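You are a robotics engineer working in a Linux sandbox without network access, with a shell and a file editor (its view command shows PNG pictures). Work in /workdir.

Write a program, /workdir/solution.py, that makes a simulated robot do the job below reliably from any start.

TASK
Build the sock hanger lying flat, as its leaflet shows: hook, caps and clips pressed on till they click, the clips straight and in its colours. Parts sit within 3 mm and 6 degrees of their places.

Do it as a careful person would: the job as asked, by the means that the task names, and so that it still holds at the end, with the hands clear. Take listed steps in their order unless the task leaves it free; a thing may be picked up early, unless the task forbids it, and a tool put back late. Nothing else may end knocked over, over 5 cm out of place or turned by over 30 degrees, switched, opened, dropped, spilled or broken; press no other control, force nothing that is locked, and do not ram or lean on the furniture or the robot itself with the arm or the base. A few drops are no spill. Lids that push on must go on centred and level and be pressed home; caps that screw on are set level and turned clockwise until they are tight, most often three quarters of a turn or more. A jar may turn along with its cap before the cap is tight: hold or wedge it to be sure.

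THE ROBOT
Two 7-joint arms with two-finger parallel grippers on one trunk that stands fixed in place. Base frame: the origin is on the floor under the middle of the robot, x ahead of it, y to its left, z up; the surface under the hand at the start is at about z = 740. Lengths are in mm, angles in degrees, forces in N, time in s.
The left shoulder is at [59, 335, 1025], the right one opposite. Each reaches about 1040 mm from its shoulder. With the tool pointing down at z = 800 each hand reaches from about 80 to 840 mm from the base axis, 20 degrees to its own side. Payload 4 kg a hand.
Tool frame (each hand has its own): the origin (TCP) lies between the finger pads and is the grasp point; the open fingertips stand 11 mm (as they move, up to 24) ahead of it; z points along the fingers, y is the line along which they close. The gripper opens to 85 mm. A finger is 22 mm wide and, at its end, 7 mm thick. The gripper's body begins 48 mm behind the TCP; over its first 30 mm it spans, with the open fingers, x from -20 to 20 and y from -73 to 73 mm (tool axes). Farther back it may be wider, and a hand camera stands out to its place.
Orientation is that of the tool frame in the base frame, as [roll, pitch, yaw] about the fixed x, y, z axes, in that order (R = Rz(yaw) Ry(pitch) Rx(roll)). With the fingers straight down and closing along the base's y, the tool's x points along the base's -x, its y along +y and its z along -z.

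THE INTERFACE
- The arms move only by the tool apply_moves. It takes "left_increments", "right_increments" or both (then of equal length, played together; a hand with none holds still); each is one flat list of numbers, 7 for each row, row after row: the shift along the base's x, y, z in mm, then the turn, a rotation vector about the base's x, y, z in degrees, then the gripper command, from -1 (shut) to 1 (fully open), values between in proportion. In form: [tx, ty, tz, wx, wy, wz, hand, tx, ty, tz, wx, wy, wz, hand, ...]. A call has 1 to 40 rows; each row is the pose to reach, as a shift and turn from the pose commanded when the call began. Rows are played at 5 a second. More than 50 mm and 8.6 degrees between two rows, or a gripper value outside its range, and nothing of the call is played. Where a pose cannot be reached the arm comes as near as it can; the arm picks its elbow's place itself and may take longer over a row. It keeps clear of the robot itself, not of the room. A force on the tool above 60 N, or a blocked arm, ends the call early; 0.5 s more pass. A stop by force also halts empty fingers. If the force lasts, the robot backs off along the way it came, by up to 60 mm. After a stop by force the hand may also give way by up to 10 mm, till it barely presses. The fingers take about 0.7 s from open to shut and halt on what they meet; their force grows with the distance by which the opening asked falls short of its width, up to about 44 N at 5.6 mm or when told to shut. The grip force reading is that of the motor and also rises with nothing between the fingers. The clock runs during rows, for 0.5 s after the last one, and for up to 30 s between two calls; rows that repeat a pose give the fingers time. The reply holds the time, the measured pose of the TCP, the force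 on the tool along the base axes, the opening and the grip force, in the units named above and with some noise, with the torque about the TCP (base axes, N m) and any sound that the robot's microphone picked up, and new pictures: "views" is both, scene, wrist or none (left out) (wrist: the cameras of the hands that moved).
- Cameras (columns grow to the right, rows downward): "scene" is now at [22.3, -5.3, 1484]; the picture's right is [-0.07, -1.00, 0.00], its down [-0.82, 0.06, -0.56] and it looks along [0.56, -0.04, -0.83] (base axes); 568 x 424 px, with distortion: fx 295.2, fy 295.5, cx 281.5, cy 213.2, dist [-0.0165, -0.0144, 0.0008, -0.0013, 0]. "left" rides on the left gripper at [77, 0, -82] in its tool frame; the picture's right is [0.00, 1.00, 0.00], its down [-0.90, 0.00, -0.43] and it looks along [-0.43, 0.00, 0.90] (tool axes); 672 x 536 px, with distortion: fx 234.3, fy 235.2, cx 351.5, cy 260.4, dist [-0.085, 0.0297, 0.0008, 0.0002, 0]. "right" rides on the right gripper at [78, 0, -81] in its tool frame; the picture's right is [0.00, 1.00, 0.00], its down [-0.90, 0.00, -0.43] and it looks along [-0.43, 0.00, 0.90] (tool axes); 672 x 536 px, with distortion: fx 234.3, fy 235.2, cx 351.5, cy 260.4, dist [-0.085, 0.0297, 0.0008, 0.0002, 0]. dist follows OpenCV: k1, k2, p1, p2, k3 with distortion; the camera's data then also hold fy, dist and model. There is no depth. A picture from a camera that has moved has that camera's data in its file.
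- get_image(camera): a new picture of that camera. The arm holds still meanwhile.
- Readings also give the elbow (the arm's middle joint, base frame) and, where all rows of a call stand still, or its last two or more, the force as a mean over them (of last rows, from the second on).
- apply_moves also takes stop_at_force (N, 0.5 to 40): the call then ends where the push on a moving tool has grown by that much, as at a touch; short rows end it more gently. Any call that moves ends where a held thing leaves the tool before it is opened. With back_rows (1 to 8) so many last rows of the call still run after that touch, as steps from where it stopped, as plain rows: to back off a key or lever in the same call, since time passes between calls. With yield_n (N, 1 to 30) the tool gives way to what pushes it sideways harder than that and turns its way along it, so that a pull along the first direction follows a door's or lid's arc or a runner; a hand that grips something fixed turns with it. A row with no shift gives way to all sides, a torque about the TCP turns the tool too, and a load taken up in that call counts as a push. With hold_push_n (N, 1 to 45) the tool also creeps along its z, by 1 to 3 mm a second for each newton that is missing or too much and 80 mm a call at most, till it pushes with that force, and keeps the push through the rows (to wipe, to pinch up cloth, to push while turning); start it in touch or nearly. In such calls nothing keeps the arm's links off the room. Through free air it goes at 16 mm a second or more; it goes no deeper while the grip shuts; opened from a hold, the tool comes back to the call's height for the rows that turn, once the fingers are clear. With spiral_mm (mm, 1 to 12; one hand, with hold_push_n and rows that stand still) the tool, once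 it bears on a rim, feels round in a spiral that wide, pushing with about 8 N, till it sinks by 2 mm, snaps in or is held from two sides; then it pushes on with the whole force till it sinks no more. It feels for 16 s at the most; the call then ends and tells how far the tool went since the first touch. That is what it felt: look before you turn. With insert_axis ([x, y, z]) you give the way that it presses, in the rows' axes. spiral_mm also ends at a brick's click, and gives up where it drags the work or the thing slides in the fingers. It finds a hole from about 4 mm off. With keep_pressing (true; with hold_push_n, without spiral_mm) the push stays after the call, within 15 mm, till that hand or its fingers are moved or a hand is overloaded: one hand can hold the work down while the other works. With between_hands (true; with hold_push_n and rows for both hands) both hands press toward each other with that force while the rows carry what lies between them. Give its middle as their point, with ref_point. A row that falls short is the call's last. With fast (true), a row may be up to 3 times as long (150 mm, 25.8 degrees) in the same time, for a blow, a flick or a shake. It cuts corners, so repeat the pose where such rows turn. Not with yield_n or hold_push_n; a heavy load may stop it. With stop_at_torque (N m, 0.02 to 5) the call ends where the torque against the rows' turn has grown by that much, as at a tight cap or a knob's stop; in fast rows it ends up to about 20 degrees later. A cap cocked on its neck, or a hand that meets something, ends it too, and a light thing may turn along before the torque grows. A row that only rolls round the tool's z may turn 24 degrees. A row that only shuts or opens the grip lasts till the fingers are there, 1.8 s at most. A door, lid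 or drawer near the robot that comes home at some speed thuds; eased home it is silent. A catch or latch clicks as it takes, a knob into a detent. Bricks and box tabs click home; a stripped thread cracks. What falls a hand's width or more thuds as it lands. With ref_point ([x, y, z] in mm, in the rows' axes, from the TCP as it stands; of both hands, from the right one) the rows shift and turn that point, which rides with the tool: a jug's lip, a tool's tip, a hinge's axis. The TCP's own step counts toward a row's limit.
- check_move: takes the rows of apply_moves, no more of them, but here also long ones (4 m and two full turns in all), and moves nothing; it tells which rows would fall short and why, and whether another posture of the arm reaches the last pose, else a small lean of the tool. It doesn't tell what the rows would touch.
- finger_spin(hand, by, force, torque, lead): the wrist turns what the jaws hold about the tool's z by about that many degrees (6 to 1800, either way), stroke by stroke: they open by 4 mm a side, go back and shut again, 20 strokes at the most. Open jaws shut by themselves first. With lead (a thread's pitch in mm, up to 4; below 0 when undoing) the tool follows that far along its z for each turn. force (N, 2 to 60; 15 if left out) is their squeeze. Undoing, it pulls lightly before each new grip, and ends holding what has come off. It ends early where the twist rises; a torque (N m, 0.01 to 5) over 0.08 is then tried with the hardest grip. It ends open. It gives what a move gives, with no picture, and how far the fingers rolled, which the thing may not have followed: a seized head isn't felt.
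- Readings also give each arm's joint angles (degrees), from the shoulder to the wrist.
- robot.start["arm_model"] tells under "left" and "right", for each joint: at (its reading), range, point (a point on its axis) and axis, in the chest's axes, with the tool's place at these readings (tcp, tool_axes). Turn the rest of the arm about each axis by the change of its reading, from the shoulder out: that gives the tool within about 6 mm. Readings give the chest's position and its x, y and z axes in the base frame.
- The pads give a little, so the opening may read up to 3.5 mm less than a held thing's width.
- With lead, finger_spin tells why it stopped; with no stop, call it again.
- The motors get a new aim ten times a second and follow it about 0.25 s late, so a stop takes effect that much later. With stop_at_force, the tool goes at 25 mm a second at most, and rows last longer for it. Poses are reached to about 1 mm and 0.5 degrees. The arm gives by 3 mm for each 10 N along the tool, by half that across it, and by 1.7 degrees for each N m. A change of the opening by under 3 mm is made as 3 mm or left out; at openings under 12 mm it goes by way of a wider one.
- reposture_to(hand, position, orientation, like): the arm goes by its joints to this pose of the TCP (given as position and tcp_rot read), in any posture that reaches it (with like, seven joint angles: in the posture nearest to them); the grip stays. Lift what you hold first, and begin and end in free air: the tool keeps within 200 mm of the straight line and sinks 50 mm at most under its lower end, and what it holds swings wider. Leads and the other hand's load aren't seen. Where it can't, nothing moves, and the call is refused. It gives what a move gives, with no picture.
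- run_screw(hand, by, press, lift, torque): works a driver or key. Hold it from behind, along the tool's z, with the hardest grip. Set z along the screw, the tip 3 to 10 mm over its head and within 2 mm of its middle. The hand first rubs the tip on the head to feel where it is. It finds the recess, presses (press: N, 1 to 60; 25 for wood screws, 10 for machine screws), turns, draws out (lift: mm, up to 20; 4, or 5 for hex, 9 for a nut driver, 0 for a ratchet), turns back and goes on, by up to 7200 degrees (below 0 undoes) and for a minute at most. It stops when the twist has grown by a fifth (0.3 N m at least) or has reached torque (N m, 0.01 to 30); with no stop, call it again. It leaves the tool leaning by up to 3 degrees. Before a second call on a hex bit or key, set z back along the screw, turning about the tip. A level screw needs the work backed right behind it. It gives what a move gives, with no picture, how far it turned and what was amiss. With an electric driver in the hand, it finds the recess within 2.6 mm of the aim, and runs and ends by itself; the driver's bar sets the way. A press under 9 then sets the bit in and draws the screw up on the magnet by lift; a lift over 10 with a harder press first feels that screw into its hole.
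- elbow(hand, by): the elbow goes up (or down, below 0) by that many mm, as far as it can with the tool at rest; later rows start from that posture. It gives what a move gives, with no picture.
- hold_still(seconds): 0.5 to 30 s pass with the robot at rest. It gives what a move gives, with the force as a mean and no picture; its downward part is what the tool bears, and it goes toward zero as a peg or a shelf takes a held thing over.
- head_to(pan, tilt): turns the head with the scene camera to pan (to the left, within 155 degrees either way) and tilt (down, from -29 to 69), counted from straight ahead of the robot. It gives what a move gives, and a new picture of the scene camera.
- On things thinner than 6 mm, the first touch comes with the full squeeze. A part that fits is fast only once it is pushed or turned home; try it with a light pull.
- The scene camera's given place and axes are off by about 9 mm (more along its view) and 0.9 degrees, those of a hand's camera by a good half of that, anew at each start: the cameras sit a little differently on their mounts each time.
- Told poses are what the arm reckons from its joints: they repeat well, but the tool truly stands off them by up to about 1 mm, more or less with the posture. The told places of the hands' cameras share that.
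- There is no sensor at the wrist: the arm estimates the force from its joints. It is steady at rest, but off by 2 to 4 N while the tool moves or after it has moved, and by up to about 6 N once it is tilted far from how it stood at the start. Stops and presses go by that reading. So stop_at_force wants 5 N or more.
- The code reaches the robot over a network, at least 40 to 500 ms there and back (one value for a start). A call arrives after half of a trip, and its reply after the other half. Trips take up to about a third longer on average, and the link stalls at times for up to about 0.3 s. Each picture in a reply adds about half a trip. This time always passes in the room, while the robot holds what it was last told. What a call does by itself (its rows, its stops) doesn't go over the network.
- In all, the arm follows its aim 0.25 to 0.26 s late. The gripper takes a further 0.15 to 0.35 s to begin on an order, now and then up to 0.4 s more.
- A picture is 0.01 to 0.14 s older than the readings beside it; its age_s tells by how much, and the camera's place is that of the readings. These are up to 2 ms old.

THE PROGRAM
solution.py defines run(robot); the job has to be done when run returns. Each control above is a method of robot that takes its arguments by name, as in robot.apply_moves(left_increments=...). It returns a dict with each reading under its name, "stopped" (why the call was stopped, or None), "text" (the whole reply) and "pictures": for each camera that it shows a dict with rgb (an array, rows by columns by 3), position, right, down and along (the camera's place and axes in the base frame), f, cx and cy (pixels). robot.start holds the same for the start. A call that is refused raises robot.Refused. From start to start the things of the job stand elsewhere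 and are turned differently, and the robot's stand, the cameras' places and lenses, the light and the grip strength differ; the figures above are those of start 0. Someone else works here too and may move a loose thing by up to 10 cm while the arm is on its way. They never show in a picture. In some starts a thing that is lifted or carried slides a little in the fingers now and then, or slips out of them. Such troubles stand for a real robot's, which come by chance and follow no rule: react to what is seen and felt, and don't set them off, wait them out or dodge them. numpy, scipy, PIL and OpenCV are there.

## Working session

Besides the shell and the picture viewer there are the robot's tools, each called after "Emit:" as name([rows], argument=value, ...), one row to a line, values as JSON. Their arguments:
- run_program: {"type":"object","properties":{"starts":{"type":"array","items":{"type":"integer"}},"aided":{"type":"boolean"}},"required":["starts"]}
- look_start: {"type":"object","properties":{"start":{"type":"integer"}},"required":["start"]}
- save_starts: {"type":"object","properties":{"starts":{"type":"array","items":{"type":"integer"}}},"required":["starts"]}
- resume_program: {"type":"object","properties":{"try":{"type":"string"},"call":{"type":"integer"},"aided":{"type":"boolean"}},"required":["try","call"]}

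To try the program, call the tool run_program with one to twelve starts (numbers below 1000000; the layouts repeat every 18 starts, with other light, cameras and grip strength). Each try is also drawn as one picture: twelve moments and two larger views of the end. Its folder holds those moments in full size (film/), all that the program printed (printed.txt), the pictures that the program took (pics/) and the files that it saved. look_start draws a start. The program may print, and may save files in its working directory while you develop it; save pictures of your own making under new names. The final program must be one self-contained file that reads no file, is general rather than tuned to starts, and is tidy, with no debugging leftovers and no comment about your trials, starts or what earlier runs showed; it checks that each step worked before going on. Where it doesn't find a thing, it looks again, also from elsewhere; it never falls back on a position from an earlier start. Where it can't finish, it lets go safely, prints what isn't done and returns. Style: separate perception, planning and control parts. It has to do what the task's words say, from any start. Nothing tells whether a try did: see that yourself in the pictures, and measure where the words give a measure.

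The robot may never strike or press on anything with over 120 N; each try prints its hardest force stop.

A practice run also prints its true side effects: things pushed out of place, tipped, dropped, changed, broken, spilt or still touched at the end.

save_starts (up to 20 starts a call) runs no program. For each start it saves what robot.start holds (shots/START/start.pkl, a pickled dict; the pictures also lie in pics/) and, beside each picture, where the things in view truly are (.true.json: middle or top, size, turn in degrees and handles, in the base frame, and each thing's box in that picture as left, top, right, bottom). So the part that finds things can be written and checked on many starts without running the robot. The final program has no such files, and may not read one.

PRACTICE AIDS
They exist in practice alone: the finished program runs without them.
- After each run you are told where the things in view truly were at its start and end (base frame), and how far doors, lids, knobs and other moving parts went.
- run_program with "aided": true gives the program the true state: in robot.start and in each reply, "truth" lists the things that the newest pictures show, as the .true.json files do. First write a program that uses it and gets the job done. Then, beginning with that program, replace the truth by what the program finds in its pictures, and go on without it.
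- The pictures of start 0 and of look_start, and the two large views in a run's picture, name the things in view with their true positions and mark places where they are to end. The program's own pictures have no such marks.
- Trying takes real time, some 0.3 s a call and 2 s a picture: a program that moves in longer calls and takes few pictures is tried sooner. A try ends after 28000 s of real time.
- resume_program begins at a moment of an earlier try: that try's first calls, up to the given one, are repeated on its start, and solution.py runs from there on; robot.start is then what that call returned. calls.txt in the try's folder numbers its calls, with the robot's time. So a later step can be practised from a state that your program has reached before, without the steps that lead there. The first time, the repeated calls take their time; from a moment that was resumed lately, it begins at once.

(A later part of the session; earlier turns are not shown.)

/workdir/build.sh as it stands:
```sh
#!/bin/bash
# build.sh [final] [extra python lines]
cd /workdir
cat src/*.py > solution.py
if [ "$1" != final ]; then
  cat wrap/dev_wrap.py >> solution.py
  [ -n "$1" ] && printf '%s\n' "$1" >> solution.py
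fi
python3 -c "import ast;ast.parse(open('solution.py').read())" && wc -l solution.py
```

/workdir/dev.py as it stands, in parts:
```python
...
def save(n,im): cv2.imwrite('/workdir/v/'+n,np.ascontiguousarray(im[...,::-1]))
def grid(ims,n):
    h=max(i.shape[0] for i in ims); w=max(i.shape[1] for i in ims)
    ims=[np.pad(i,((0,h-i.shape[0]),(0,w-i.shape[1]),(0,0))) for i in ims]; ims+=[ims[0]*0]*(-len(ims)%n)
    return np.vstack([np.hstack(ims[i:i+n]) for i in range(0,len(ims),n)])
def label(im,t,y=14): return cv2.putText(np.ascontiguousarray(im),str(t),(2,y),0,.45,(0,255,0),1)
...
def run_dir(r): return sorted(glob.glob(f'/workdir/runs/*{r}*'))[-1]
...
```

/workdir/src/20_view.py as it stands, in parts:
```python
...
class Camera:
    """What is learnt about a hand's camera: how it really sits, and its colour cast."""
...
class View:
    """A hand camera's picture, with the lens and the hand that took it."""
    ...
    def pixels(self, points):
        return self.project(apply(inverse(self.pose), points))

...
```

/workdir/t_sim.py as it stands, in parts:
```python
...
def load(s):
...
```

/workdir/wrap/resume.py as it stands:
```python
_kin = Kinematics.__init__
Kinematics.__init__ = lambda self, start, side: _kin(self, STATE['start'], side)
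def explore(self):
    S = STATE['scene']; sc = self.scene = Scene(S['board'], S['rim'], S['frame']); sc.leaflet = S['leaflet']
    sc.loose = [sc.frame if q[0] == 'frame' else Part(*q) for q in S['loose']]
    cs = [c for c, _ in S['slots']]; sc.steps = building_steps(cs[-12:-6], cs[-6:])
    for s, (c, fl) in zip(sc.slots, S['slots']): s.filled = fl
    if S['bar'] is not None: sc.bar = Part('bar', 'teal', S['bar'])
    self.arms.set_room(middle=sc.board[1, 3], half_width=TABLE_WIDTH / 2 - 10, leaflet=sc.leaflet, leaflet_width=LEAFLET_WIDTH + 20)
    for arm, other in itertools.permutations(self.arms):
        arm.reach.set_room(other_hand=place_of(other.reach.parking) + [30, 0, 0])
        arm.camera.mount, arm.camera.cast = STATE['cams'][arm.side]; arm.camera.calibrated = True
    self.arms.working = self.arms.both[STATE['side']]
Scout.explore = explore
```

```bash
cd /workdir && sed -n 1,300p src/44_plan.py
```

```text
# ======================================================================================
# Planning: grasps, and which part goes where next
# ======================================================================================

FINGER_THICKNESS = 7.0
FINGER = np.array([[x, y, -back] for x in np.linspace(-11, 11, 9)
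                   for y, back in ((0, 0), (3.5, 0), (7.5, 0), (7.5, 9), (9, 18), (19, 31), (30, 45))])
BODY = np.array([[x, y, z] for x in (-20, 0, 20) for y, z in ((0, -47), (40, -47), (40, -24), (58, -55), (75, -85))]
                + [[x, y, z] for x, z in ((55, -82), (100, -66), (110, -90)) for y in (0, 24)], float)
CARRY_HEIGHT = 42.0  # of anything's lowest point above the board
RELEASE_GAP = 9.0  # by how much the fingers open to let go
MOUNT_PITCHES = (12, 20, 4, -6, 28)
MOUNT_HOLDS = {  # how far along a part it is held for mounting, how high the fingertips are and how wide it is there
    'hook': (0.0, 7.3, 15.0), 'link': (0.0, 2.5, 12.0), 'cap': (0.0, 2.0, 16.0), 'clip': (-22.0, 2.7, 18.6)}
SQUARING_HOLDS = {'hook': (52.0, 4.0, 51.6), 'link': (0.0, 2.5, 12.0), 'clip': (-52.0, 4.0, 15.5)}
STATIONS = {  # where else it can be held, across its length
    'frame': [(0, -22), (0, 22)], 'bar': [(0, 0), (0, -46), (0, 46), (0, -93), (0, 93)], 'hook': [(0, 0), (52, 0)],
    'link': [(0, 0), (12, 0), (-12, 0)], 'clip': [(-24, 0), (-44, 0), (-58, 0)], 'cap': [(0, 0)]}
HOVERS = {  # where a held part waits beside its seat, so that the camera sees both: ahead and outward
    'hook': (-60, 0), 'link': (-40, 35), 'cap': (0, 25), 'clip': (-16, 0)}
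HOVER_HEIGHT = 22.0
STRAIGHT = {'hook': 2.0, 'clip': 2.5, 'link': 0.75}  # a part that is more askew is straightened
MOST_SAG = {'hook': 7.0, 'link': 6.0, 'cap': 6.0, 'clip': 3.0}  # in the fingers, of a part that is to be mounted
MOST_NUDGES, MOST_TURNS, MOST_PRESSES = 5, 5, 2  # for each part
REMOVAL_HEIGHT = 80.0  # the hanger is lifted so high that what leans on it slips off
GRASP_PITCHES = (8, -4, 20, -16, 32, -28, 42)  # a leaning hand reaches farther
GRASP_ROLLS = ((0, 2.0), (10, 1.0), (15, 1.0), (19, 1.0), (24, 1.0), (0, 0.3))  # each with the fingertips' clearance
GRASP_GAPS = ((13, 13), (8, 8), (5, 5), (3, 13), (13, 3), (3, 3))  # between a part and the fingers as they come down
SNUG_GAP = 6.0  # the least that they add up to


@lru_cache(maxsize=200)
def hand_points(width, opening, margin=0.0):
    """Points on the hand's underside while its fingers go from one opening to another."""
    half = np.vstack([FINGER * [1 + margin / 11, 1, 1] + [0, gap / 2, finger_reach(gap)]
                      for gap in np.linspace(width, opening + 2 * margin, 4)] + [BODY])
    return np.vstack([half, half * [1, -1, 1]])


def headroom(relief, tool, points):
    points = apply(tool, points)
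    return float((points[:, 2] - relief.at(points)).min())


def fingers_on(point, pitch, width, yaw=0.0, roll=0.0):
    """The tool's pose with the pads on both sides of a point and their lowest corner at its height."""
    sense = 1.0 if pitch >= 0 else -1.0
    return (shift(*point) @ turn(z=yaw) @ turn(x=roll) @ shift(-sense * 11 * max(0.0, 1 - abs(pitch) / 45))
            @ tool_axes(0, pitch) @ shift(sense * 11, 0, -finger_reach(width)))


def mount_hold(kind, pitch):
    """The tool's pose in the axes of a part that it is to mount."""
    along, height, width = MOUNT_HOLDS[kind]
    tool = fingers_on((along, 0, height), pitch, width)
    if kind == 'clip':  # as near to the eye as the rail lets the fingers come
        tool = shift(-RAIL_WIDTH / 2 - 1.7 - apply(tool, [11, 0, finger_reach(width)])[0]) @ tool
    return tool


def hover_pose(slot, place):
    ahead, outward = HOVERS[slot.kind]
    return place @ shift(ahead, outward * np.sign(slot.seat[1, 3]), HOVER_HEIGHT)


@dataclass
class Hold:
    """How the hand works on a mounted part, in the axes of its place."""
    tool: np.ndarray
    opening: float = 0.0
    point: np.ndarray = None  # where the fingertips bear


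def pressing_holds(kind):
    """Holds in which the shut fingertips rest on a part, as near to its pin as they can without touching that."""
    if kind == 'cap':
        return [Hold(fingers_on((0, 0, 12), pitch, 0), point=12 * UP) for pitch in (0, 8, 16, 24)]
    sense, pitches = (1, (4, 10, 20, 30)) if kind == 'hook' else (-1, (-8, -2, 4))
    tools = [shift(sense * (5.8 + 4 * max(0.0, sense * np.tan(np.radians(pitch)))), 0, 14)
             @ tool_axes(0, pitch) @ shift(sense * 11, 0, -finger_reach(0)) for pitch in pitches]
    return [Hold(tool, point=apply(tool, [-11 * np.sign(pitch), 0, finger_reach(0)]))
            for tool, pitch in zip(tools, pitches)]


def squaring_holds(kind):
    """Holds by which a mounted part can be turned about its pin."""
    along, height, width = SQUARING_HOLDS[kind]
    return [hold for gap in (14, 8) for pitch in MOUNT_PITCHES for hold in (
        Hold(fingers_on((along, 0, height), pitch, width), width + gap),
        Hold(mount_hold(kind, pitch), MOUNT_HOLDS[kind][2] + gap))]


def sits_well(error):
    """Whether a part lies within what the job allows."""
    return error is not None and np.hypot(*error[:2, 3]) < 3 and abs(heading(error)) < 6


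def nearer_side(point):
    return 'left' if point[1] > 0 else 'right'


def both_sides(first):
    return sorted(SIDES, key=lambda side: side != first)


def first_of(plans):
    return next(filter(None, plans), None)


class PinSearch:
    """Where to try next for a pin that was missed: the likeliest place that no touch has ruled out."""
    STEP, SCATTER, CAPTURE = 0.1, 1.1, 0.9

    def __init__(self):
        self.offsets = TopView((0, 0, 0), (4, 4), self.STEP).points
        self.odds = np.exp(-np.linalg.norm(self.offsets, axis=2) / self.SCATTER)

    def next_offset(self):
        odds = cv2.GaussianBlur(self.odds, (0, 0), 0.6 * self.CAPTURE / self.STEP)
        return self.offsets[np.unravel_index(np.argmax(odds), odds.shape)]

    def missed(self, offset):
        self.odds *= 0.02 + ramp(np.linalg.norm((self.offsets - offset)[..., :2], axis=2), self.CAPTURE, 0.6)


def alike_poses(part):
    """The poses in which a part would look as it does."""
    turns = range(0, 360, 360 if part.rest == 1 else {'cap': 30, 'link': 180}.get(part.kind, 360))
    axis = part.lean[:3, 2]
    return sorted((turned_about(part.pose, part.middle, axis * angle) for angle in turns),
                  key=lambda pose: abs(replace(part, pose=pose).yaw))


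def squared(pose, point, across):
    """A part's pose after the jaws have turned its nearest axis onto the line along which they close."""
    cosines = across @ pose[:3, :3]
    nearest = np.argmax(np.abs(cosines))
    twist = np.cross(pose[:3, nearest] * np.sign(cosines[nearest]), across)
    return turned_about(pose, point, np.degrees(twist / np.sinc(np.arcsin(min(1.0, np.linalg.norm(twist))) / np.pi)))


@dataclass
class Handling:
    """How a part is held to be laid down again."""
    attitude: np.ndarray  # in which it is let go
    rest: int  # in which it then lands
    stations: list
    leans: list  # the hand's yaw against the part, and its pitch
    height: float = -2.0  # of the fingertips above the part's underside, at least
    gap: float = RELEASE_GAP
    roll: float = 0.0  # of the hand, to either side
    clearance: float = 2.0  # under the fingertips

    def landing(self, kind, pose, level):
        """The pose in which a part comes to lie: it falls about its lowest corner."""
        foot = HULLS[kind][np.argmin(apply(pose, HULLS[kind])[:, 2])]
        flat = lying(kind, self.rest, 0, 0, heading(pose @ inverse(self.attitude)), level)
        return shift(*(apply(pose, foot) - apply(flat, foot))[:2]) @ flat


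def either_way(pitches):
    return [(yaw, pitch) for pitch in pitches for yaw in (0, 180)]


def carrying(part):
    """Moves a part as it lies."""
    return Handling(RESTS[part.kind][part.rest], part.rest, STATIONS[part.kind], either_way(GRASP_PITCHES))


def rolling(axis, stations, height):
    """Rolls a long part off its side, as far as lets its edge meet the board just before the lower finger."""
    lean = np.degrees(np.arctan2(FINGER_THICKNESS, height)) + 3
    return Handling(turn(*lean * np.array(axis)), 0, stations, either_way((0, 14, -14)), height, gap=6.0)


def upending(sense, station):
    """Swings a part that lies upside down over its eye, and stands it on that, leaning the right way."""
    leans = [(90 - 90 * sense, pitch) for pitch in (58, 50, 66)]
    return Handling(turn(y=65 * sense), 0, [station], leans, gap=2 * RELEASE_GAP)


TIPPINGS = {  # for each rest but the upright one
    ('cap', 1): Handling(turn(y=14), 0, STATIONS['cap'], [(0, -26), (180, 50)]),
    ('cap', 2): Handling(turn(y=104), 1, STATIONS['cap'], [(0, -26), (180, 50)]),
    ('bar', 1): rolling((0, 1, 0), STATIONS['bar'], 11.0),
    ('bar', 2): rolling((0, -1, 0), STATIONS['bar'], 11.0),
    ('bar', 3): replace(rolling((0, 1, 0), STATIONS['bar'][1:], 11.0), height=-2.0, roll=20, clearance=1.0),
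    ('link', 1): rolling((1, 0, 0), STATIONS['link'], 8.5),
    ('clip', 1): rolling((1, 0, 0), [(-46, 0), (-54, 0)], 10.5),
    ('clip', 2): rolling((-1, 0, 0), [(-46, 0), (-54, 0)], 10.5),
    ('clip', 3): upending(1, (-56, 0)),
    ('link', 2): upending(1, (-12, 0)),
    ('hook', 1): upending(-1, (52, 0))}


def next_hold(part):
    """About how the hand will come for a part."""
    if part.rest == 0 and part.kind in MOUNT_HOLDS:
        return part.pose @ mount_hold(part.kind, MOUNT_PITCHES[0])
    handling = TIPPINGS[part.kind, part.rest] if part.rest else carrying(part)
    flip, pitch = handling.leans[0]
    point = apply(part.pose, [*handling.stations[0], MIDDLES[part.kind][2]])
    return fingers_on(point, pitch, 16, part.yaw + flip + (90 if part.kind in FACES else 0))


@dataclass
class Grasp:
    part: Part
    tool: np.ndarray
    grip: np.ndarray  # the part's pose in the tool frame once the jaws have shut
    width: float
    opening: float
    handling: Handling

    def holds(self, width):
        """Whether shut fingers that stand so wide apart have the part between them."""
        return width > max(3.0, self.width / 2 - 2)

    @property
    def sink(self):
        """How much higher the hand has to stay till its fingers are nearly shut, if one hangs lower."""
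        return (self.opening - self.width - SNUG_GAP) / 2 * abs(self.tool[2, 1])


@dataclass
class Plan:
    side: str
    grasp: Grasp
    slot: Slot = None  # where the part is mounted
    target: np.ndarray = None  # or else its pose when it is let go

    @property
    def part(self):
        return self.grasp.part

    @property
    def tool(self):
        return self.grasp.tool


@dataclass
class Nudge:
    """A plan to slide a part along under the shut fingertips."""
    side: str
    part: Part
    tool: np.ndarray
    stroke: np.ndarray


@dataclass
class Removal:
    """A plan to lift the capped hanger by its bar, and to set it down at another site."""
    side: str
    grasp: Grasp
    motion: np.ndarray


def mount_grasps(part, pitch, relief):
    """Grasps from which an upright part can go straight onto its pin."""
    width = MOUNT_HOLDS[part.kind][2]
    for pose in alike_poses(part):
        pose = lying(part.kind, 0, *part.middle[:2], heading(pose), part.middle[2] - MIDDLES[part.kind][2])
        tool = pose @ mount_hold(part.kind, pitch)
        for gap in (16, 10, SNUG_GAP):
            if headroom(relief, tool, hand_points(width, width + gap, 1.5)) > 1.2:
                yield Grasp(part, tool, inverse(tool) @ pose, width, width + gap, carrying(part))
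                break


def any_grasps(part, relief, handling):
    """All grasps by which a part can be handled so, the best first."""
    kind, rolls, rated = part.kind, {handling.roll, -handling.roll}, []
    for pose, (rank, station) in itertools.product(alike_poses(part), enumerate(handling.stations)):
        yaw = replace(part, pose=pose).yaw + (90 if kind in FACES else 0)
        axes = shift(*apply(pose, [*station, MIDDLES[kind][2]])) @ turn(z=yaw)
        points = apply(inverse(axes) @ pose, CLOUDS[kind])
        points = points[(np.abs(points[:, 0]) < 10) & (np.abs(points[:, 1]) < 28)]
        width = float(np.ptp(points[:, 1]))
        middle = apply(axes, [0, (points[:, 1].min() + points[:, 1].max()) / 2, 0])
        bottom, top = axes[2, 3] + points[:, 2].min(), axes[2, 3] + points[:, 2].max()
        for (order, (flip, pitch)), lean in itertools.product(enumerate(handling.leans), rolls):
            centred = fingers_on((*middle[:2], 0), pitch, width, yaw + flip, lean)
            slant, held = abs(centred[2, 1]) / 2, squared(pose, middle, centred[:3, 1])
            for left, right in GRASP_GAPS:
                tool = shift(*axes[:3, 1] * (left - right) / 2) @ centred
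                room = min(headroom(relief, tool, hand_points(width, width + gap, 1.5)) + slant * (gap - SNUG_GAP)
                           for gap in (left + right, SNUG_GAP))
                height = max(handling.clearance - room, bottom + handling.height)
                if top - height < max(3.5, 2 + slant * width):
                    continue
                grasp = Grasp(part, shift(z=height) @ tool, inverse(shift(z=height) @ centred) @ held,
                              width, width + left + right, handling)
                drop = apply(let_go_at(grasp, handling.attitude, 0.0), HULLS[kind])[:, 2].min()
                if drop < 8:
                    rated.append((4 * max(0.0, 7 - top + height) + 15 / left + 15 / right + rank + order / 4 + drop
                                  + abs(wrap(yaw + flip)) / 90
                                  + sum(3 for other in part.tried if distance(tool, other) < 8), grasp))
    return [grasp for _, grasp in sorted(rated, key=lambda pair: pair[0])]
```

```bash
cd /workdir && sed -n 300,530p src/44_plan.py; cat dev.py
```

```text
    return [grasp for _, grasp in sorted(rated, key=lambda pair: pair[0])]


def lies_sideways(tool):
    """Whether one finger is under what the hand holds."""
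    return abs(tool[2, 1]) > 0.5


def let_go_at(grasp, pose, level):
    """A held part's pose, raised or lowered till it or the hand just meets a level.

    The fingers need room to open, unless one lies under the part: that one stays down, and only the other gives way.
    """
    tool = pose @ inverse(grasp.grip)
    gap, room = (0, 0) if lies_sideways(tool) else (grasp.handling.gap, 1)
    hand = apply(tool, hand_points(grasp.width, grasp.width + gap))
    return shift(z=level - min(apply(pose, HULLS[grasp.part.kind])[:, 2].min(), hand[:, 2].min() - room)) @ pose


class Planner:
    """Chooses the next part, the arm and the grasp, and where the part goes."""
    PLACE_TOLERANCE = {'frame': (12.0, 4.0), 'bar': (3.0, 0.8)}

    def __init__(self, scene, reaches):
        self.scene, self.reaches = scene, reaches
        self.site = None  # to which the frame is to go, with all that is on it

    def in_place(self, rail, slack=1.0):
        """Whether the frame or the bar lies well enough for the next step."""
        offset = self.scene.offset(rail)
        far, askew = slack * np.array(self.PLACE_TOLERANCE[rail.kind])
        return rail.rest == 0 and np.hypot(*offset[:2, 3]) < far and abs(heading(offset)) < askew

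    def strayed_rails(self):
        """The frame or the bar if it has left its place before a link holds them together."""
        return [rail for rail in self.scene.rails if not self.scene.linked and not self.in_place(rail, 2.5)]

    def part_to_press(self):
        """A part that sits on its pin but hasn't clicked, or None. One that won't click is taken off again."""
        return first_of(part for part in self.scene.loose
                        if part.slot and part.kind != 'link' and part.presses < MOST_PRESSES)

    def link_to_turn(self, slack):
        """The link by which the bar is to be brought square, or None. The one that has swung outward has more room."""
        scene = self.scene
        links = [slot for slot in scene.slots if slot.kind == 'link' and not scene.lacks('link')
                 and slot.turns < MOST_TURNS and abs(scene.askew(slot)) > slack * STRAIGHT['link']]
        return min(links, key=lambda slot: (slot.turns // 2, scene.askew(slot) * slot.seat[1, 3]), default=None)

    def resting_place(self, grasp, side):
        """Where to lay a held part down, out of the way if that can be."""
        for keep_free in ([] if grasp.part.kind in FACES else self.scene.planned(self.site), []):
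            target = self.free_spot(grasp, side, keep_free)
            if target is not None:
                return target
        raise Trouble(f'there is no room for the {grasp.part.name}')

    def loose_in_turn(self):
        return sorted(self.scene.loose, key=lambda part: (part.failures, part not in self.scene.fresh))

    def next_plan(self, slots, side):
        """What to do next toward filling the slots, or None if no part for them is known or can be taken."""
        scene, sides, loose = self.scene, both_sides(side), self.loose_in_turn()
        plan = self.make_room(sides)
        if plan:
            return plan
        pairs = [(part, slot) for part in loose for slot in slots if part.name == f'{slot.colour} {slot.kind}']
        for _, equals in itertools.groupby(pairs, key=lambda pair: pair[0].failures):
            equals = sorted(equals, key=lambda pair: (
                pair[0] not in scene.fresh, nearer_side(pair[0].middle) != side,
                np.linalg.norm(pair[0].middle - place_of(scene.place(pair[1])))))
            plan = (first_of(self.direct(part, slot, sides) for part, slot in equals)
                    or first_of(self.by_way_of_the_board(part, slot) for part, slot in equals))
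            if plan:
                return plan
        return first_of(self.nudge(part, sides) for part, _ in pairs)

    def make_room(self, sides):
        """A plan that clears the hanger's site, or else takes the hanger to a better one; None if there is no need."""
        scene, stuck = self.scene, []
        for _ in range(4):
            planned = scene.planned(self.site)
            zone = scene.relief(planned)
            intruders = [part for part in self.loose_in_turn() if self.intrudes(part, zone)]
            for part in intruders:
                plan = self.transfer(part, sides, planned) or self.nudge(part, sides)
                if plan:
                    return plan
            if scene.lacks('cap') or not intruders and self.site is None and self.is_backed(zone):
                return None
            if not intruders and self.site is not None and (plan := self.removal(sides)):
                return plan
            stuck += intruders
            self.site = self.better_site(stuck)
        self.site = None
        return None

    def intrudes(self, part, zone):
        """Whether a part lies where the hanger is to be, and isn't about to go into it."""
        awaited = part.kind in FACES or part is self.scene.passed_on and self.site is None
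        return not awaited and part.failures < 6 and zone.crowds(part)

    def is_backed(self, relief):
        """Whether the board lies under all the pins on which a clip is still to be pressed."""
        return all(relief.beyond_board(place_of(self.scene.place(slot))) < -8 for slot in self.scene.missing('clip'))

    def better_site(self, stuck):
        """A site on the board that is well away from the stuck parts, and from as many others as can be."""
        scene = self.scene
        middle = scene.place(scene.slot_of('frame'))
        work, zone = scene.relief(scene.built()), scene.relief(scene.planned(middle))
        stuck = stuck + list(filter(work.crowds, scene.loose))

        def cost(aside):
            back = middle @ shift(0, -aside) @ inverse(middle)
            gaps = {part: zone.space(apply(back @ part.pose, CLOUDS[part.kind][::5])).min() for part in scene.loose}
            return (abs(aside) + 60 * sum(gap < ROOM_ROUND_WORK for gap in gaps.values())
                    + 30 * sum(max(0, 3 * ROOM_ROUND_WORK - gaps[part]) for part in stuck))

        return middle @ shift(0, min(range(-260, 261, 20), key=cost))

    def removal(self, sides):
        scene = self.scene
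        motion = self.site @ inverse(scene.frame.pose)
        relief = scene.relief([part for part in scene.others(None) if part is not scene.bar])
        for grasp, side in itertools.product(any_grasps(scene.bar, relief, carrying(scene.bar))[:40], sides):
            if all(self.reaches[side].allows(tool, REMOVAL_HEIGHT) for tool in (grasp.tool, motion @ grasp.tool)):
                return Removal(side, grasp, motion)
        return None

    def direct(self, part, slot, sides):
        """A plan that takes a part straight to its slot."""
        scene, place = self.scene, self.scene.place(slot)
        relief = scene.obstacles(part)
        if part.rest or part.hemmed_in:
            return None
        if slot.kind in FACES:
            for grasp, side in itertools.product(any_grasps(part, relief, carrying(part))[:40], sides):
                target = let_go_at(grasp, place, scene.level)
                if self.reaches[side].allows(grasp.tool) and self.reaches[side].allows(target @ inverse(grasp.grip)):
                    return Plan(side, grasp, target=target)
            return None
        uncertain = part.kind == 'link' and not relief.bears(part)
        if slope(part.lean) > 3 or uncertain or part.doubted:
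            return None
        for pitches, side in itertools.product((MOUNT_PITCHES[:3], MOUNT_PITCHES[3:]), sides):
            reach = self.reaches[side]
            for pitch in pitches:
                hold = mount_hold(slot.kind, pitch)
                if reach.allows(place @ hold, 15) and reach.allows(hover_pose(slot, place) @ hold, 25):
                    for grasp in mount_grasps(part, pitch, relief):
                        if reach.allows(grasp.tool):
                            return Plan(side, grasp, slot)
        return None

    def by_way_of_the_board(self, part, slot):
        """A plan that lays a part down where and how it is easier to take for its slot."""
        place = self.scene.place(slot)
        next_side = nearer_side(place_of(place))
        keep_free = [] if slot.kind == 'bar' else [Part(slot.kind, slot.colour, place)]
        return self.transfer(part, both_sides(next_side), keep_free, next_side)

    def nudge(self, part, sides):
        """A plan that slides a part to where the fingers have more room."""
        relief, points = self.scene.obstacles(part), apply(part.pose, CLOUDS[part.kind])
        shifts = TopView((0, 0, 0), (24, 24), 4).points.reshape(-1, 3)
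        ways = points[::7] + np.array([0, 0.3, 0.6, 1.0])[:, None, None, None] * shifts[:, None]
        from_edge = relief.beyond_board(ways) * np.sign(relief.beyond_board(part.middle))
        spaces = np.clip(np.minimum(relief.space(ways), from_edge), 0, 14)
        blocked = (spaces[1:] == 0).mean(2).max(0) > (spaces[0] == 0).mean() + 0.03
        gains = (spaces[1:] - spaces[0]).mean((0, 2)) * ~blocked * relief.on_table(ways[-1]).all(1)
        if gains.max() < 1.5 or part.nudges >= MOST_NUDGES:
            return None
        stroke, yaw = shifts[np.argmax(gains)], part.yaw + (90 if part.kind in FACES else 0)
        stations = np.roll(STATIONS[part.kind], part.nudges + 1, 0)
        for station, (flip, pitch), side in itertools.product(stations, either_way((0, 12, 24, -12, 36)), sides):
            x, y, _ = apply(part.pose, [*station, MIDDLES[part.kind][2]])
            top = points[np.hypot(*(points[:, :2] - (x, y)).T) < 12, 2].max()
            tool = fingers_on((x, y, top), pitch, 0, yaw + flip)
            if all(headroom(relief, pose, hand_points(0, 0)) > -1 and self.reaches[side].allows(pose)
                   for pose in (tool, shift(*stroke) @ tool)):
                return Nudge(side, part, tool, stroke)
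        return None

    def transfer(self, part, sides, keep_free, next_side=None):
        if part.hemmed_in:
            return None
        relief = self.scene.obstacles(part)
        ways = [TIPPINGS[part.kind, part.rest]] if part.rest else []
        ways += [replace(carrying(part), roll=roll, clearance=clearance) for roll, clearance in GRASP_ROLLS]
        for handling in ways:
            grasps = any_grasps(part, relief, handling)
            for some, side in itertools.product((grasps[:12], grasps[12:]), sides):
                for grasp in itertools.islice((grasp for grasp in some if self.reaches[side].allows(grasp.tool)), 6):
                    target = self.free_spot(grasp, side, keep_free, next_side)
                    if target is not None:
                        return Plan(side, grasp, target=target)
        return None

    def free_spot(self, grasp, side, keep_free, next_side=None):
        """The pose in which to let a held part go on the board, well within the reach of the arm that takes it next."""
        scene, part, handling, options = self.scene, grasp.part, grasp.handling, []
        giver, taker = self.reaches[side], self.reaches[next_side or side]
        standing, reserved = scene.obstacles(part), scene.obstacles(part, keep_free)
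        spots = apply(scene.board, TopView((0, 0, 0), (156, 420), 12).points.reshape(-1, 3))
        spots = spots[reserved.space(spots) > 16]
        for yaw in heading(scene.board) + np.arange(-180, 180, 30):
            pose = let_go_at(grasp, turn(z=yaw) @ handling.attitude, 0.0)
            landed = replace(part, pose=handling.landing(part.kind, pose, 0.0), rest=handling.rest)
            pose, landed.pose = (shift(*-landed.middle[:2]) @ each for each in (pose, landed.pose))
            tool, again = pose @ inverse(grasp.grip), next_hold(landed)
            footprint = spots[:, None] + apply(landed.pose, CLOUDS[part.kind][::40])
            hand = apply(tool, hand_points(grasp.width, grasp.width + handling.gap))
            hand = spots[:, None] + np.vstack([hand[hand[:, 2] < 30][::3], place_of(tool)])
            space = np.minimum(reserved.space(footprint).min(1), standing.space(hand).min(1) + 7)
            wrists = spots + apply(tool, WRIST_IN_TOOL)
            cost = (4 * np.maximum(0, 26 - space) + 0.5 * giver.strain(wrists)
                    + taker.strain(spots + apply(again, WRIST_IN_TOOL))
                    + 0.15 * abs(yaw) + 0.04 * np.linalg.norm(spots - part.middle, axis=1))
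            usable = ((space > 12) & (standing.beyond_board(footprint).max(1) < -8)
                      & (giver.stretch(wrists) < Reach.LONGEST - 8))
            options += [(cost[i], shift(*spots[i]), pose, again)
                        for i in np.argsort(cost + 1e6 * ~usable)[[0, 8, 40, 120]] if usable[i]]
        options.sort(key=lambda option: option[0])
        for takers in ([taker], [giver], []):
            for _, spot, pose, again in options:
                if giver.allows(spot @ pose @ inverse(grasp.grip)) and all(arm.allows(spot @ again) for arm in takers):
                    return spot @ pose
        return None
import pickle,glob,time,sys
for _f in sorted(glob.glob('/workdir/src/*.py')): exec(compile(open(_f).read(),_f,'exec'))
np.set_printoptions(suppress=True,precision=2,linewidth=200)
def data(s): return pickle.load(open(f'/workdir/data/{s}.pkl','rb'))
def save(n,im): cv2.imwrite('/workdir/v/'+n,np.ascontiguousarray(im[...,::-1]))
def grid(ims,n):
    h=max(i.shape[0] for i in ims); w=max(i.shape[1] for i in ims)
    ims=[np.pad(i,((0,h-i.shape[0]),(0,w-i.shape[1]),(0,0))) for i in ims]; ims+=[ims[0]*0]*(-len(ims)%n)
    return np.vstack([np.hstack(ims[i:i+n]) for i in range(0,len(ims),n)])
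def label(im,t,y=14): return cv2.putText(np.ascontiguousarray(im),str(t),(2,y),0,.45,(0,255,0),1)
def nominal(D):
    F=np.array([t for t in D['things'] if 'frame' in t['name']][0]['centre'])
    fx,y0=515+50*round((F[0]-515)/50),-15+50*round((F[1]+15)/50)
    if abs(F[0]-548)<2: fx=615
    return fx-65,y0
def true_pose(t):
    k=t['name'].split()[-1]; c=(np.min(HULLS[k],0)+np.max(HULLS[k],0))/2
    return shift(*t['centre'])@turn(z=t['yaw']+90)@shift(*-c)
def cast_of(D,side):
    bx,y0=nominal(D); X,Y=np.meshgrid(np.arange(-150,150,5)+bx,np.arange(-420,420,5)+y0); B=np.stack([X,Y,X*0+749],-1)
    p=[p for p in D['pics'] if p['side']==side and p['tag']=='cal'][1]; v=View(p,Camera(),p['tool'],p['width']); uv=v.pixels(B)
    l=sample(v.logs,uv)[sample(v.clear,uv)>0]; return np.median(l-l[:,1:2],0)-WOOD_TINT
def overlay(v,shape,pose,im=None,z=1,col=(0,255,0),colour=None):
    if im is None: im=cv2.resize(v.rgb,None,fx=z,fy=z,interpolation=cv2.INTER_CUBIC)
    px,n,_=v.outline(shape,inverse(v.pose)@pose)
    for q in (px+.5)*z-.5:
        x,y=np.round(q).astype(int)
        if 0<=x<im.shape[1] and 0<=y<im.shape[0]: im[y,x]=col
    return im
CAL=pickle.load(open('/workdir/data/cal.pkl','rb'))
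def views_of(s,D=None):
    D=D or data(s); cams={side:Camera(CAL[s,side][0],CAL[s,side][1],True) for side in SIDES}; out=[]
    for p in D['pics']:
        v=View(p,cams[p['side']],p['tool'],p['width']); v.tag=p['tag'] if isinstance(p['tag'],str) else 'part'; v.side=p['side']; v.truth=p['truth']
        v.target=None if isinstance(p['tag'],str) else p['tag'][1]; out.append(v)
    return D,out
def crop(v,X,r,z,im=None):
    c=v.pixels(np.array(X,float)); im=cv2.resize(v.rgb,None,fx=z,fy=z,interpolation=cv2.INTER_CUBIC) if im is None else im
    return cv2.getRectSubPix(im,(2*r*z,2*r*z),tuple((c+.5)*z))
LAY=pickle.load(open('/workdir/data/lay.pkl','rb'))
def hidden_of(s,v): return grown(v.mask(SHAPES['frame'],CAL[s,v.side][2])|v.mask(LEAFLET_STAND,LAY[s][2]),6)
import json
from PIL import Image
def run_dir(r): return sorted(glob.glob(f'/workdir/runs/*{r}*'))[-1]
_L={}
def looks(r):
    d=run_dir(r)
    if d not in _L: _L[d]=pickle.load(open(d+'/looks.pkl','rb'))
    return _L[d]['looks']
def relook(r,n):
    """view, scene, held as they were when picture n was taken"""
    d=run_dir(r); L=[l for l in looks(r) if l['n']==n][0]
    fs=sorted((f for f in glob.glob(d+'/pics/*.png') if not f.split('/')[-1].startswith('000')),key=lambda f:int(f.split('/')[-1].split('_')[0]))
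    f=fs[len(fs)-len(looks(r))+[l['n'] for l in looks(r)].index(n)][:-4]; p=json.load(open(f+'.json')); p['rgb']=np.array(Image.open(f+'.png').convert('RGB'))
    v=View(p,Camera(L['mount'],L['cast'],L['calibrated']),L['tool'],L['width']); v.truth=L['truth']; v.number=n; S=L['scene']; sc=None
    if S:
        sc=Scene(S['board'],S['rim'],S['frame']); sc.leaflet=S['leaflet']
        sc.loose=[sc.frame if q[0]=='frame' else Part(*q) for q in S['loose']]
        if S['slots']:
            cs=[c for c,_ in S['slots']]; sc.steps=building_steps(cs[-12:-6],cs[-6:])
            for s,(c,fl) in zip(sc.slots,S['slots']): s.filled=fl
        if S['bar'] is not None: sc.bar=Part('bar','teal',S['bar'])
    return v,sc,L['held'] and Part(*L['held'])
def draw_scene(v,sc,held=None,z=2):
    im=cv2.resize(v.rgb,None,fx=z,fy=z,interpolation=cv2.INTER_CUBIC)
    for p in sc.built(): overlay(v,SHAPES[p.kind],p.pose,im,z,(0,255,0))
    for p in sc.loose: overlay(v,SHAPES[p.kind],p.pose,im,z,(255,0,255))
    if held: overlay(v,SHAPES[held.kind],held.pose,im,z,(255,255,255))
    return im
```

```bash
cd /workdir && cat > t_tmp.py <<'E'
from dev import *
d=run_dir('062_start97')
fs=sorted((f for f in glob.glob(d+'/pics/*.png') if not f.split('/')[-1].startswith('000')),key=lambda f:int(f.split('/')[-1].split('_')[0]))
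calls=[l.split()[0] for l in open(d+'/calls.txt') if 'get_image' in l]
ims=[]
for f,c in list(zip(fs,calls))[:75]:
    p=json.load(open(f[:-4]+'.json')); p['rgb']=np.array(Image.open(f).convert('RGB'))
    v=View(p,Camera(),np.eye(4),85)
    X=np.array([770,-85,755.]); u=v.pixels(X)
    dist=np.linalg.norm(X-np.array(p['position']))
    if 20<u[0]<650 and 20<u[1]<500 and dist<330:
        r=int(80*235/dist); im=cv2.getRectSubPix(v.rgb,(2*r,2*r),tuple(map(float,u)))
        ims.append(label(cv2.resize(im,(300,300),interpolation=cv2.INTER_CUBIC),f'{c} {f.split("/")[-1]}'))
save('a.png',grid(ims[:20],5))
E
python3 t_tmp.py; sed -n 140,200p runs/062_start97/calls.txt | tr '\n' ';'
```

```text
140 306.2 s apply_moves;141 306.5 s get_image;142 310.9 s apply_moves;143 311.2 s get_image;144 316.0 s apply_moves;145 316.2 s get_image;146 321.1 s apply_moves;147 321.4 s get_image;148 325.1 s apply_moves;149 325.4 s get_image;150 329.0 s apply_moves;151 329.3 s get_image;152 334.7 s apply_moves;153 337.3 s apply_moves;154 337.6 s get_image;155 342.1 s apply_moves;156 342.3 s get_image;157 348.4 s apply_moves;158 353.0 s apply_moves;159 353.3 s get_image;160 356.9 s apply_moves;161 357.2 s get_image;162 360.8 s apply_moves;163 361.1 s get_image;164 365.1 s apply_moves;165 365.3 s get_image;166 369.4 s apply_moves;167 369.6 s get_image;168 373.1 s apply_moves;169 373.4 s get_image;170 376.9 s apply_moves;171 377.1 s get_image;172 380.8 s apply_moves;173 381.1 s get_image;174 384.9 s apply_moves;175 385.2 s get_image;176 389.2 s apply_moves;177 389.5 s get_image;178 393.3 s apply_moves;179 393.6 s get_image;180 397.7 s apply_moves;181 397.9 s get_image;182 401.0 s apply_moves;183 401.3 s get_image;184 404.4 s apply_moves;185 404.7 s get_image;186 409.3 s apply_moves;187 411.9 s apply_moves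;188 412.2 s get_image;189 416.6 s apply_moves;190 416.8 s get_image;191 420.9 s apply_moves;192 421.2 s get_image;193 425.7 s apply_moves;194 425.9 s get_image;195 429.7 s apply_moves;196 429.9 s get_image;197 433.8 s apply_moves;198 434.1 s get_image;199 436.5 s apply_moves;200 439.7 s apply_moves;
```

View /workdir/v/a.png

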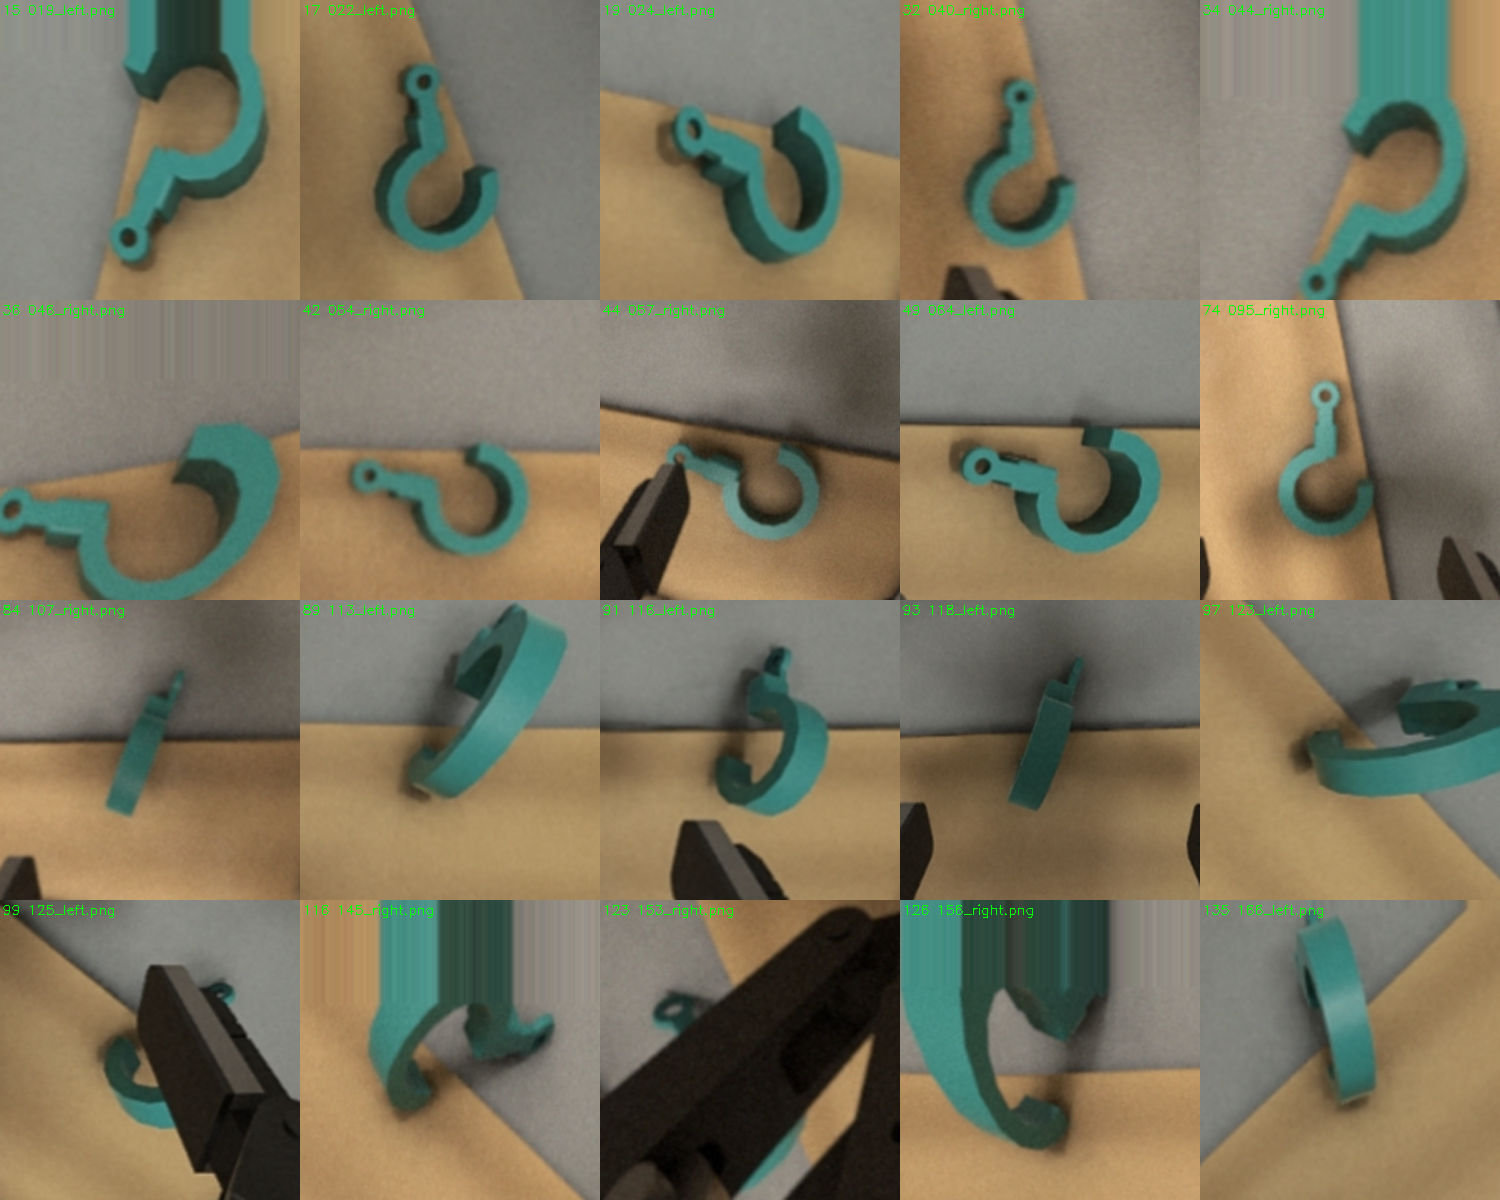

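```bash
cd /workdir && cat rs.py && cat wrap/dev_wrap.py | head -120 && cat > solution.py <<'E'
def run(robot):
    s = robot.start
    print({k: s[k] for k in s if k.startswith('right_') and 'joint' not in k}, s.get('stopped'), s.get('heard'))
    robot.get_image(camera='right')
E
```

```text
"""rs.py RUN CALL [extra] : solution.py that takes up the state of the last picture up to CALL"""
import sys,pickle,glob,base64,subprocess
d=sorted(glob.glob(f'runs/*{sys.argv[1]}*'))[-1]; call=int(sys.argv[2]); L=pickle.load(open(d+'/looks.pkl','rb'))
looks=[l for l in L['looks'] if l['n']<=call+1]
state=dict(start={k:L['start'][k] for k in ('arm_model','chest position')},scene=looks[-1]['scene'],side=looks[-1]['side'],
  cams={s:[(l['mount'],l['cast']) for l in looks if l['side']==s][-1] for s in ('left','right')})
subprocess.run(['./build.sh','MOST_TROUBLES = 8; MOST_STEPS = 60'])
open('solution.py','a').write(f"STATE = pickle.loads(__import__('base64').b64decode({base64.b64encode(pickle.dumps(state))!r}))\n"+open('wrap/resume.py').read()+(open(sys.argv[3]).read() if len(sys.argv)>3 else ''))


# ---------------------------------------------------------------- development logging
import pickle, time, traceback, functools
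np.set_printoptions(suppress=True, precision=2, linewidth=250)
LOG = open('log.txt', 'w')
DEV = dict(depth=0, calls=0, looks=[], t=0.0, cpu=time.process_time())
def P(*a): print('  ' * DEV['depth'] + ' '.join(str(x) for x in a), file=LOG, flush=True)
def ps(pose): return f'[{pose[0,3]:.1f} {pose[1,3]:.1f} {pose[2,3]:.1f} h{heading(pose):.1f} t{np.degrees(np.arccos(np.clip(pose[2,2],-1,1))):.1f}]'
def ts(pose):
    y = heading(pose @ DOWN); r = rotation_vector(turn(z=-y) @ pose @ DOWN)
    return f'[{pose[0,3]:.1f} {pose[1,3]:.1f} {pose[2,3]:.1f} y{y:.1f} p{-r[1]:.1f} r{r[0]:.1f}]'
def show(x):
    if isinstance(x, Part): return f'{x.name} r{x.rest} {ps(x.pose)} s{x.score:.2f}' + (f' on<{x.slot.name}>' if x.slot else '')
    if isinstance(x, Slot): return f'<{x.name}>'
    if isinstance(x, Grasp): return f'G({show(x.part)} tool{ts(x.tool)} w{x.width:.1f} o{x.opening:.1f})'
    if isinstance(x, Plan): return f'Plan({x.side} {show(x.grasp)} -> {show(x.slot) if x.slot else ps(x.target)})'
    if isinstance(x, Nudge): return f'Nudge({x.side} {show(x.part)} tool{ts(x.tool)} {show(x.stroke)})'
    if isinstance(x, Removal): return f'Removal({x.side} {show(x.grasp)} by {ps(x.motion)})'
    if isinstance(x, View): return f'view{getattr(x, "number", "")}'
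    if isinstance(x, np.ndarray): return (ts(x) if x[2, 2] < -0.2 else ps(x)) if x.shape == (4, 4) else str(x)
    if isinstance(x, (list, tuple)): return '(' + ', '.join(show(y) for y in x[:12]) + ')'
    if isinstance(x, float): return f'{x:.2f}'
    return str(x)[:80]
def traced(owner, name, result=True, args=True):
    f = getattr(owner, name) if owner else globals()[name]
    @functools.wraps(f)
    def g(*a, **k):
        P(f'> {name}', *(show(x) for x in a[1 if owner else 0:] if args)); DEV['depth'] += 1; t0 = time.process_time()
        try: r = f(*a, **k)
        finally: DEV['depth'] -= 1
        if result and r is not None: P(f'< {name}', show(r), f'({time.process_time() - t0:.1f}s)')
        return r
    setattr(owner, name, g) if owner else globals().__setitem__(name, g)
class Spy:
    def __init__(self, robot): self.r, self.start, self.Refused = robot, robot.start, robot.Refused
    def __getattr__(self, name):
        def call(**k):
            try: o = getattr(self.r, name)(**k)
            except self.Refused as x: P('REFUSED', name, x); raise
            DEV['calls'] += 1; DEV['t'] = o.get('t', DEV['t']); DEV['reply'] = o
            side = k.get('hand') or k.get('camera') or ('left' if 'left_increments' in k else 'right')
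            if name != 'get_image':
                pose = shift(*o[side + '_position']); pose[:3, :3] = Rotation.from_euler('xyz', o[side + '_tcp_rot'], degrees=True).as_matrix()
                n = len(k.get(side + '_increments', ())) // 7
                P(f'#{DEV["calls"]} {DEV["t"]:.0f}s {side[0]} {name if not n else n}', ts(pose), 'F', np.array(o.get(side + '_mean force', o[side + '_contact_force'])).round(0), f'w{o[side + "_width"]}',
                  {a: b for a, b in k.items() if a in ('stop_at_force', 'hold_push_n')} or '', 'STOP ' + str(o['stopped'])[-50:] if o.get('stopped') else '', 'HEARD ' + str(o['heard']) if o.get('heard') else '')
            return o
        return call
_look = Arm.look
def look(self):
    v = _look(self); v.number = DEV['calls'] + 1; b = DEV.get('builder'); sc = b and b.scene
    parts = lambda l: [(p.kind, p.colour, p.pose.copy(), p.rest) for p in l]
    DEV['looks'].append(dict(n=v.number, side=self.side, tool=v.tool, width=v.width, mount=self.camera.mount, cast=self.camera.cast, calibrated=self.camera.calibrated,
        held=self.grasp and parts([self.held])[0], truth=DEV['reply'].get('truth'),
        scene=sc and dict(board=sc.board, rim=sc.rim, leaflet=sc.leaflet, frame=sc.frame.pose, bar=sc.bar and sc.bar.pose, loose=parts(sc.loose), slots=[(s.colour, s.filled) for s in sc.slots])))
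    P(f'#{DEV["calls"]} picture {v.number:03d}_{self.side}')
    return v
Arm.look = look
_observe = Scene.observe
def observe(self, view, focus, radius, held=None):
    t0 = time.process_time(); before = {id(p): (p, p.pose) for p in self.loose}; _observe(self, view, focus, radius, held)
    P(f'observe {show(view)} {np.array(focus)} {radius:.0f} ({time.process_time() - t0:.1f}s)')
    for p in self.loose:
        if id(p) not in before: P('   new', show(p))
        elif p in self.fresh: P('   fresh', show(p), 'moved', (p.pose - before[id(p)][1])[:3, 3])
    for p, _ in before.values():
        if p not in self.loose: P('   gone', show(p))
Scene.observe = observe
_track = Scene.track
def track(self, view, rail, held=None):
    b = rail.pose; f = _track(self, view, rail, held); P('track', rail.kind, f'{f:.2f}', ps(rail.pose), 'moved', ps(inverse(b) @ rail.pose)); return f
Scene.track = track
_held = find_held
def find_held(view, part):
    r = _held(view, part); d = inverse(part.pose) @ r.pose; P('held', show(r), 'moved', d[:3, 3], rotation_vector(d)); return r
for _o, _names in ((Scout, 'find_workplace survey read_leaflet look_at review search'), (Builder, 'recover'),
                   (Handler, 'pick ease_off_work nudge move_work lay_down thread thread_link press_home press_with_fingertips mount straighten set_down')):
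    for _n in _names.split(): traced(_o, _n)
traced(Planner, 'next_plan', args=False); traced(Scene, 'fill'); traced(Scene, 'loosen'); traced(Arm, 'press'); traced(None, 'calibrate', args=False)
_seat = Scene.seat_error
def seat_error(self, view, slot):
    r = _seat(self, view, slot); P('seat', slot.name, None if r is None else ps(r)); return r
Scene.seat_error = seat_error
_inspect = Scout.inspect
def inspect(self):
    r = _inspect(self); P('INSPECTED', '; '.join(f"{s.name[4:]} " + ('None' if e is None else f'{e[0,3]:.1f} {e[1,3]:.1f} h{heading(e):.1f}') for s, e in r.items())); return r
Scout.inspect = inspect
_init = Scout.__init__
def __init__(self, arms): DEV['builder'] = self; _init(self, arms)
Scout.__init__ = __init__
_Tinit = Trouble.__init__
def _t(self, *a): P('!! TROUBLE', *a); _Tinit(self, *a)
Trouble.__init__ = _t
_run = run
def run(robot):
    try: _run(Spy(robot))
    except Exception: P(traceback.format_exc()); print(traceback.format_exc()[-900:])
    finally:
        P('END', DEV['calls'], 'calls', DEV['t'], 's; cpu', round(time.process_time() - DEV['cpu']))
        pickle.dump(dict(looks=DEV['looks'], start={k: v for k, v in robot.start.items() if k != 'pictures'}), open('looks.pkl', 'wb'))
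```

Emit:
resume_program(try="062_start97", call=76)

```text
start 97: the program ran to its end; ended at 169 s after 1 calls; force stops 0; side effects: sh hook is still touched; picture: runs/063_start97/film.png
truly, at the start (base frame, mm): white hanger frame middle [665.0, 35.0, 760.0], turned -90.0 degrees; teal hanger bar middle [524.0, 2.0, 760.0], turned 91.0 degrees; grey hanger link middle [737.0, 262.0, 755.0], turned 166.0 degrees; grey hanger link middle [735.0, -201.0, 755.0], turned 69.0 degrees; teal hanger hook middle [758.0, -83.0, 756.0], turned 168.0 degrees; black press cap middle [807.0, 393.0, 746.0], turned 89.0 degrees; black press cap middle [743.0, 61.0, 755.0], turned -126.0 degrees; black press cap middle [699.0, -327.0, 755.0], turned 136.0 degrees; black press cap middle [832.0, -281.0, 746.0], turned 37.0 degrees; red hanger clip middle [469.0, 129.0, 756.0], turned 6.0 degrees; yellow hanger clip middle [471.0, -191.0, 756.0], turned -6.0 degrees; blue hanger clip middle [461.0, 461.0, 756.0], turned -130.0 degrees; blue hanger clip middle [580.0, -270.0, 756.0], turned -90.0 degrees; yellow hanger clip middle [481.0, -411.0, 755.0], turned 7.0 degrees; red hanger clip middle [597.0, 235.0, 756.0], turned -85.0 degrees; blue hanger clip middle [646.0, -181.0, 756.0], turned 172.0 degrees
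truly, at the end (base frame, mm): white hanger frame middle [665.0, 35.0, 760.0], turned -90.0 degrees; teal hanger bar middle [524.0, 2.0, 760.0], turned 91.0 degrees; grey hanger link middle [737.0, 262.0, 755.0], turned 166.0 degrees; grey hanger link middle [735.0, -201.0, 755.0], turned 69.0 degrees; teal hanger hook middle [704.0, -43.0, 756.0], turned 173.0 degrees; black press cap middle [807.0, 393.0, 746.0], turned 89.0 degrees; black press cap middle [706.0, 120.0, 755.0], turned -126.0 degrees; black press cap middle [699.0, -327.0, 755.0], turned 136.0 degrees; black press cap middle [832.0, -281.0, 746.0], turned 37.0 degrees; red hanger clip middle [643.0, 288.0, 756.0], turned -90.0 degrees; yellow hanger clip middle [471.0, -191.0, 756.0], turned -6.0 degrees; blue hanger clip middle [461.0, 461.0, 756.0], turned -130.0 degrees; blue hanger clip middle [580.0, -270.0, 756.0], turned -90.0 degrees; yellow hanger clip middle [481.0, -411.0, 755.0], turned 7.0 degrees; red hanger clip middle [597.0, 235.0, 756.0], turned -85.0 degrees; blue hanger clip middle [646.0, -181.0, 756.0], turned 172.0 degrees
{'right_position': [753.8, -99.5, 774.8], 'right_tcp_rot': [180.0, -8.0, 78.4], 'right_contact_force': [-0.1, 0.6, 2.0], 'right_wrist_torque': [-0.1, 0.04, -0.05], 'right_width': 78.3, 'right_grasp_force': 0.8, 'right_elbow': [451.9, -235.2, 1145.1]} None None
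```

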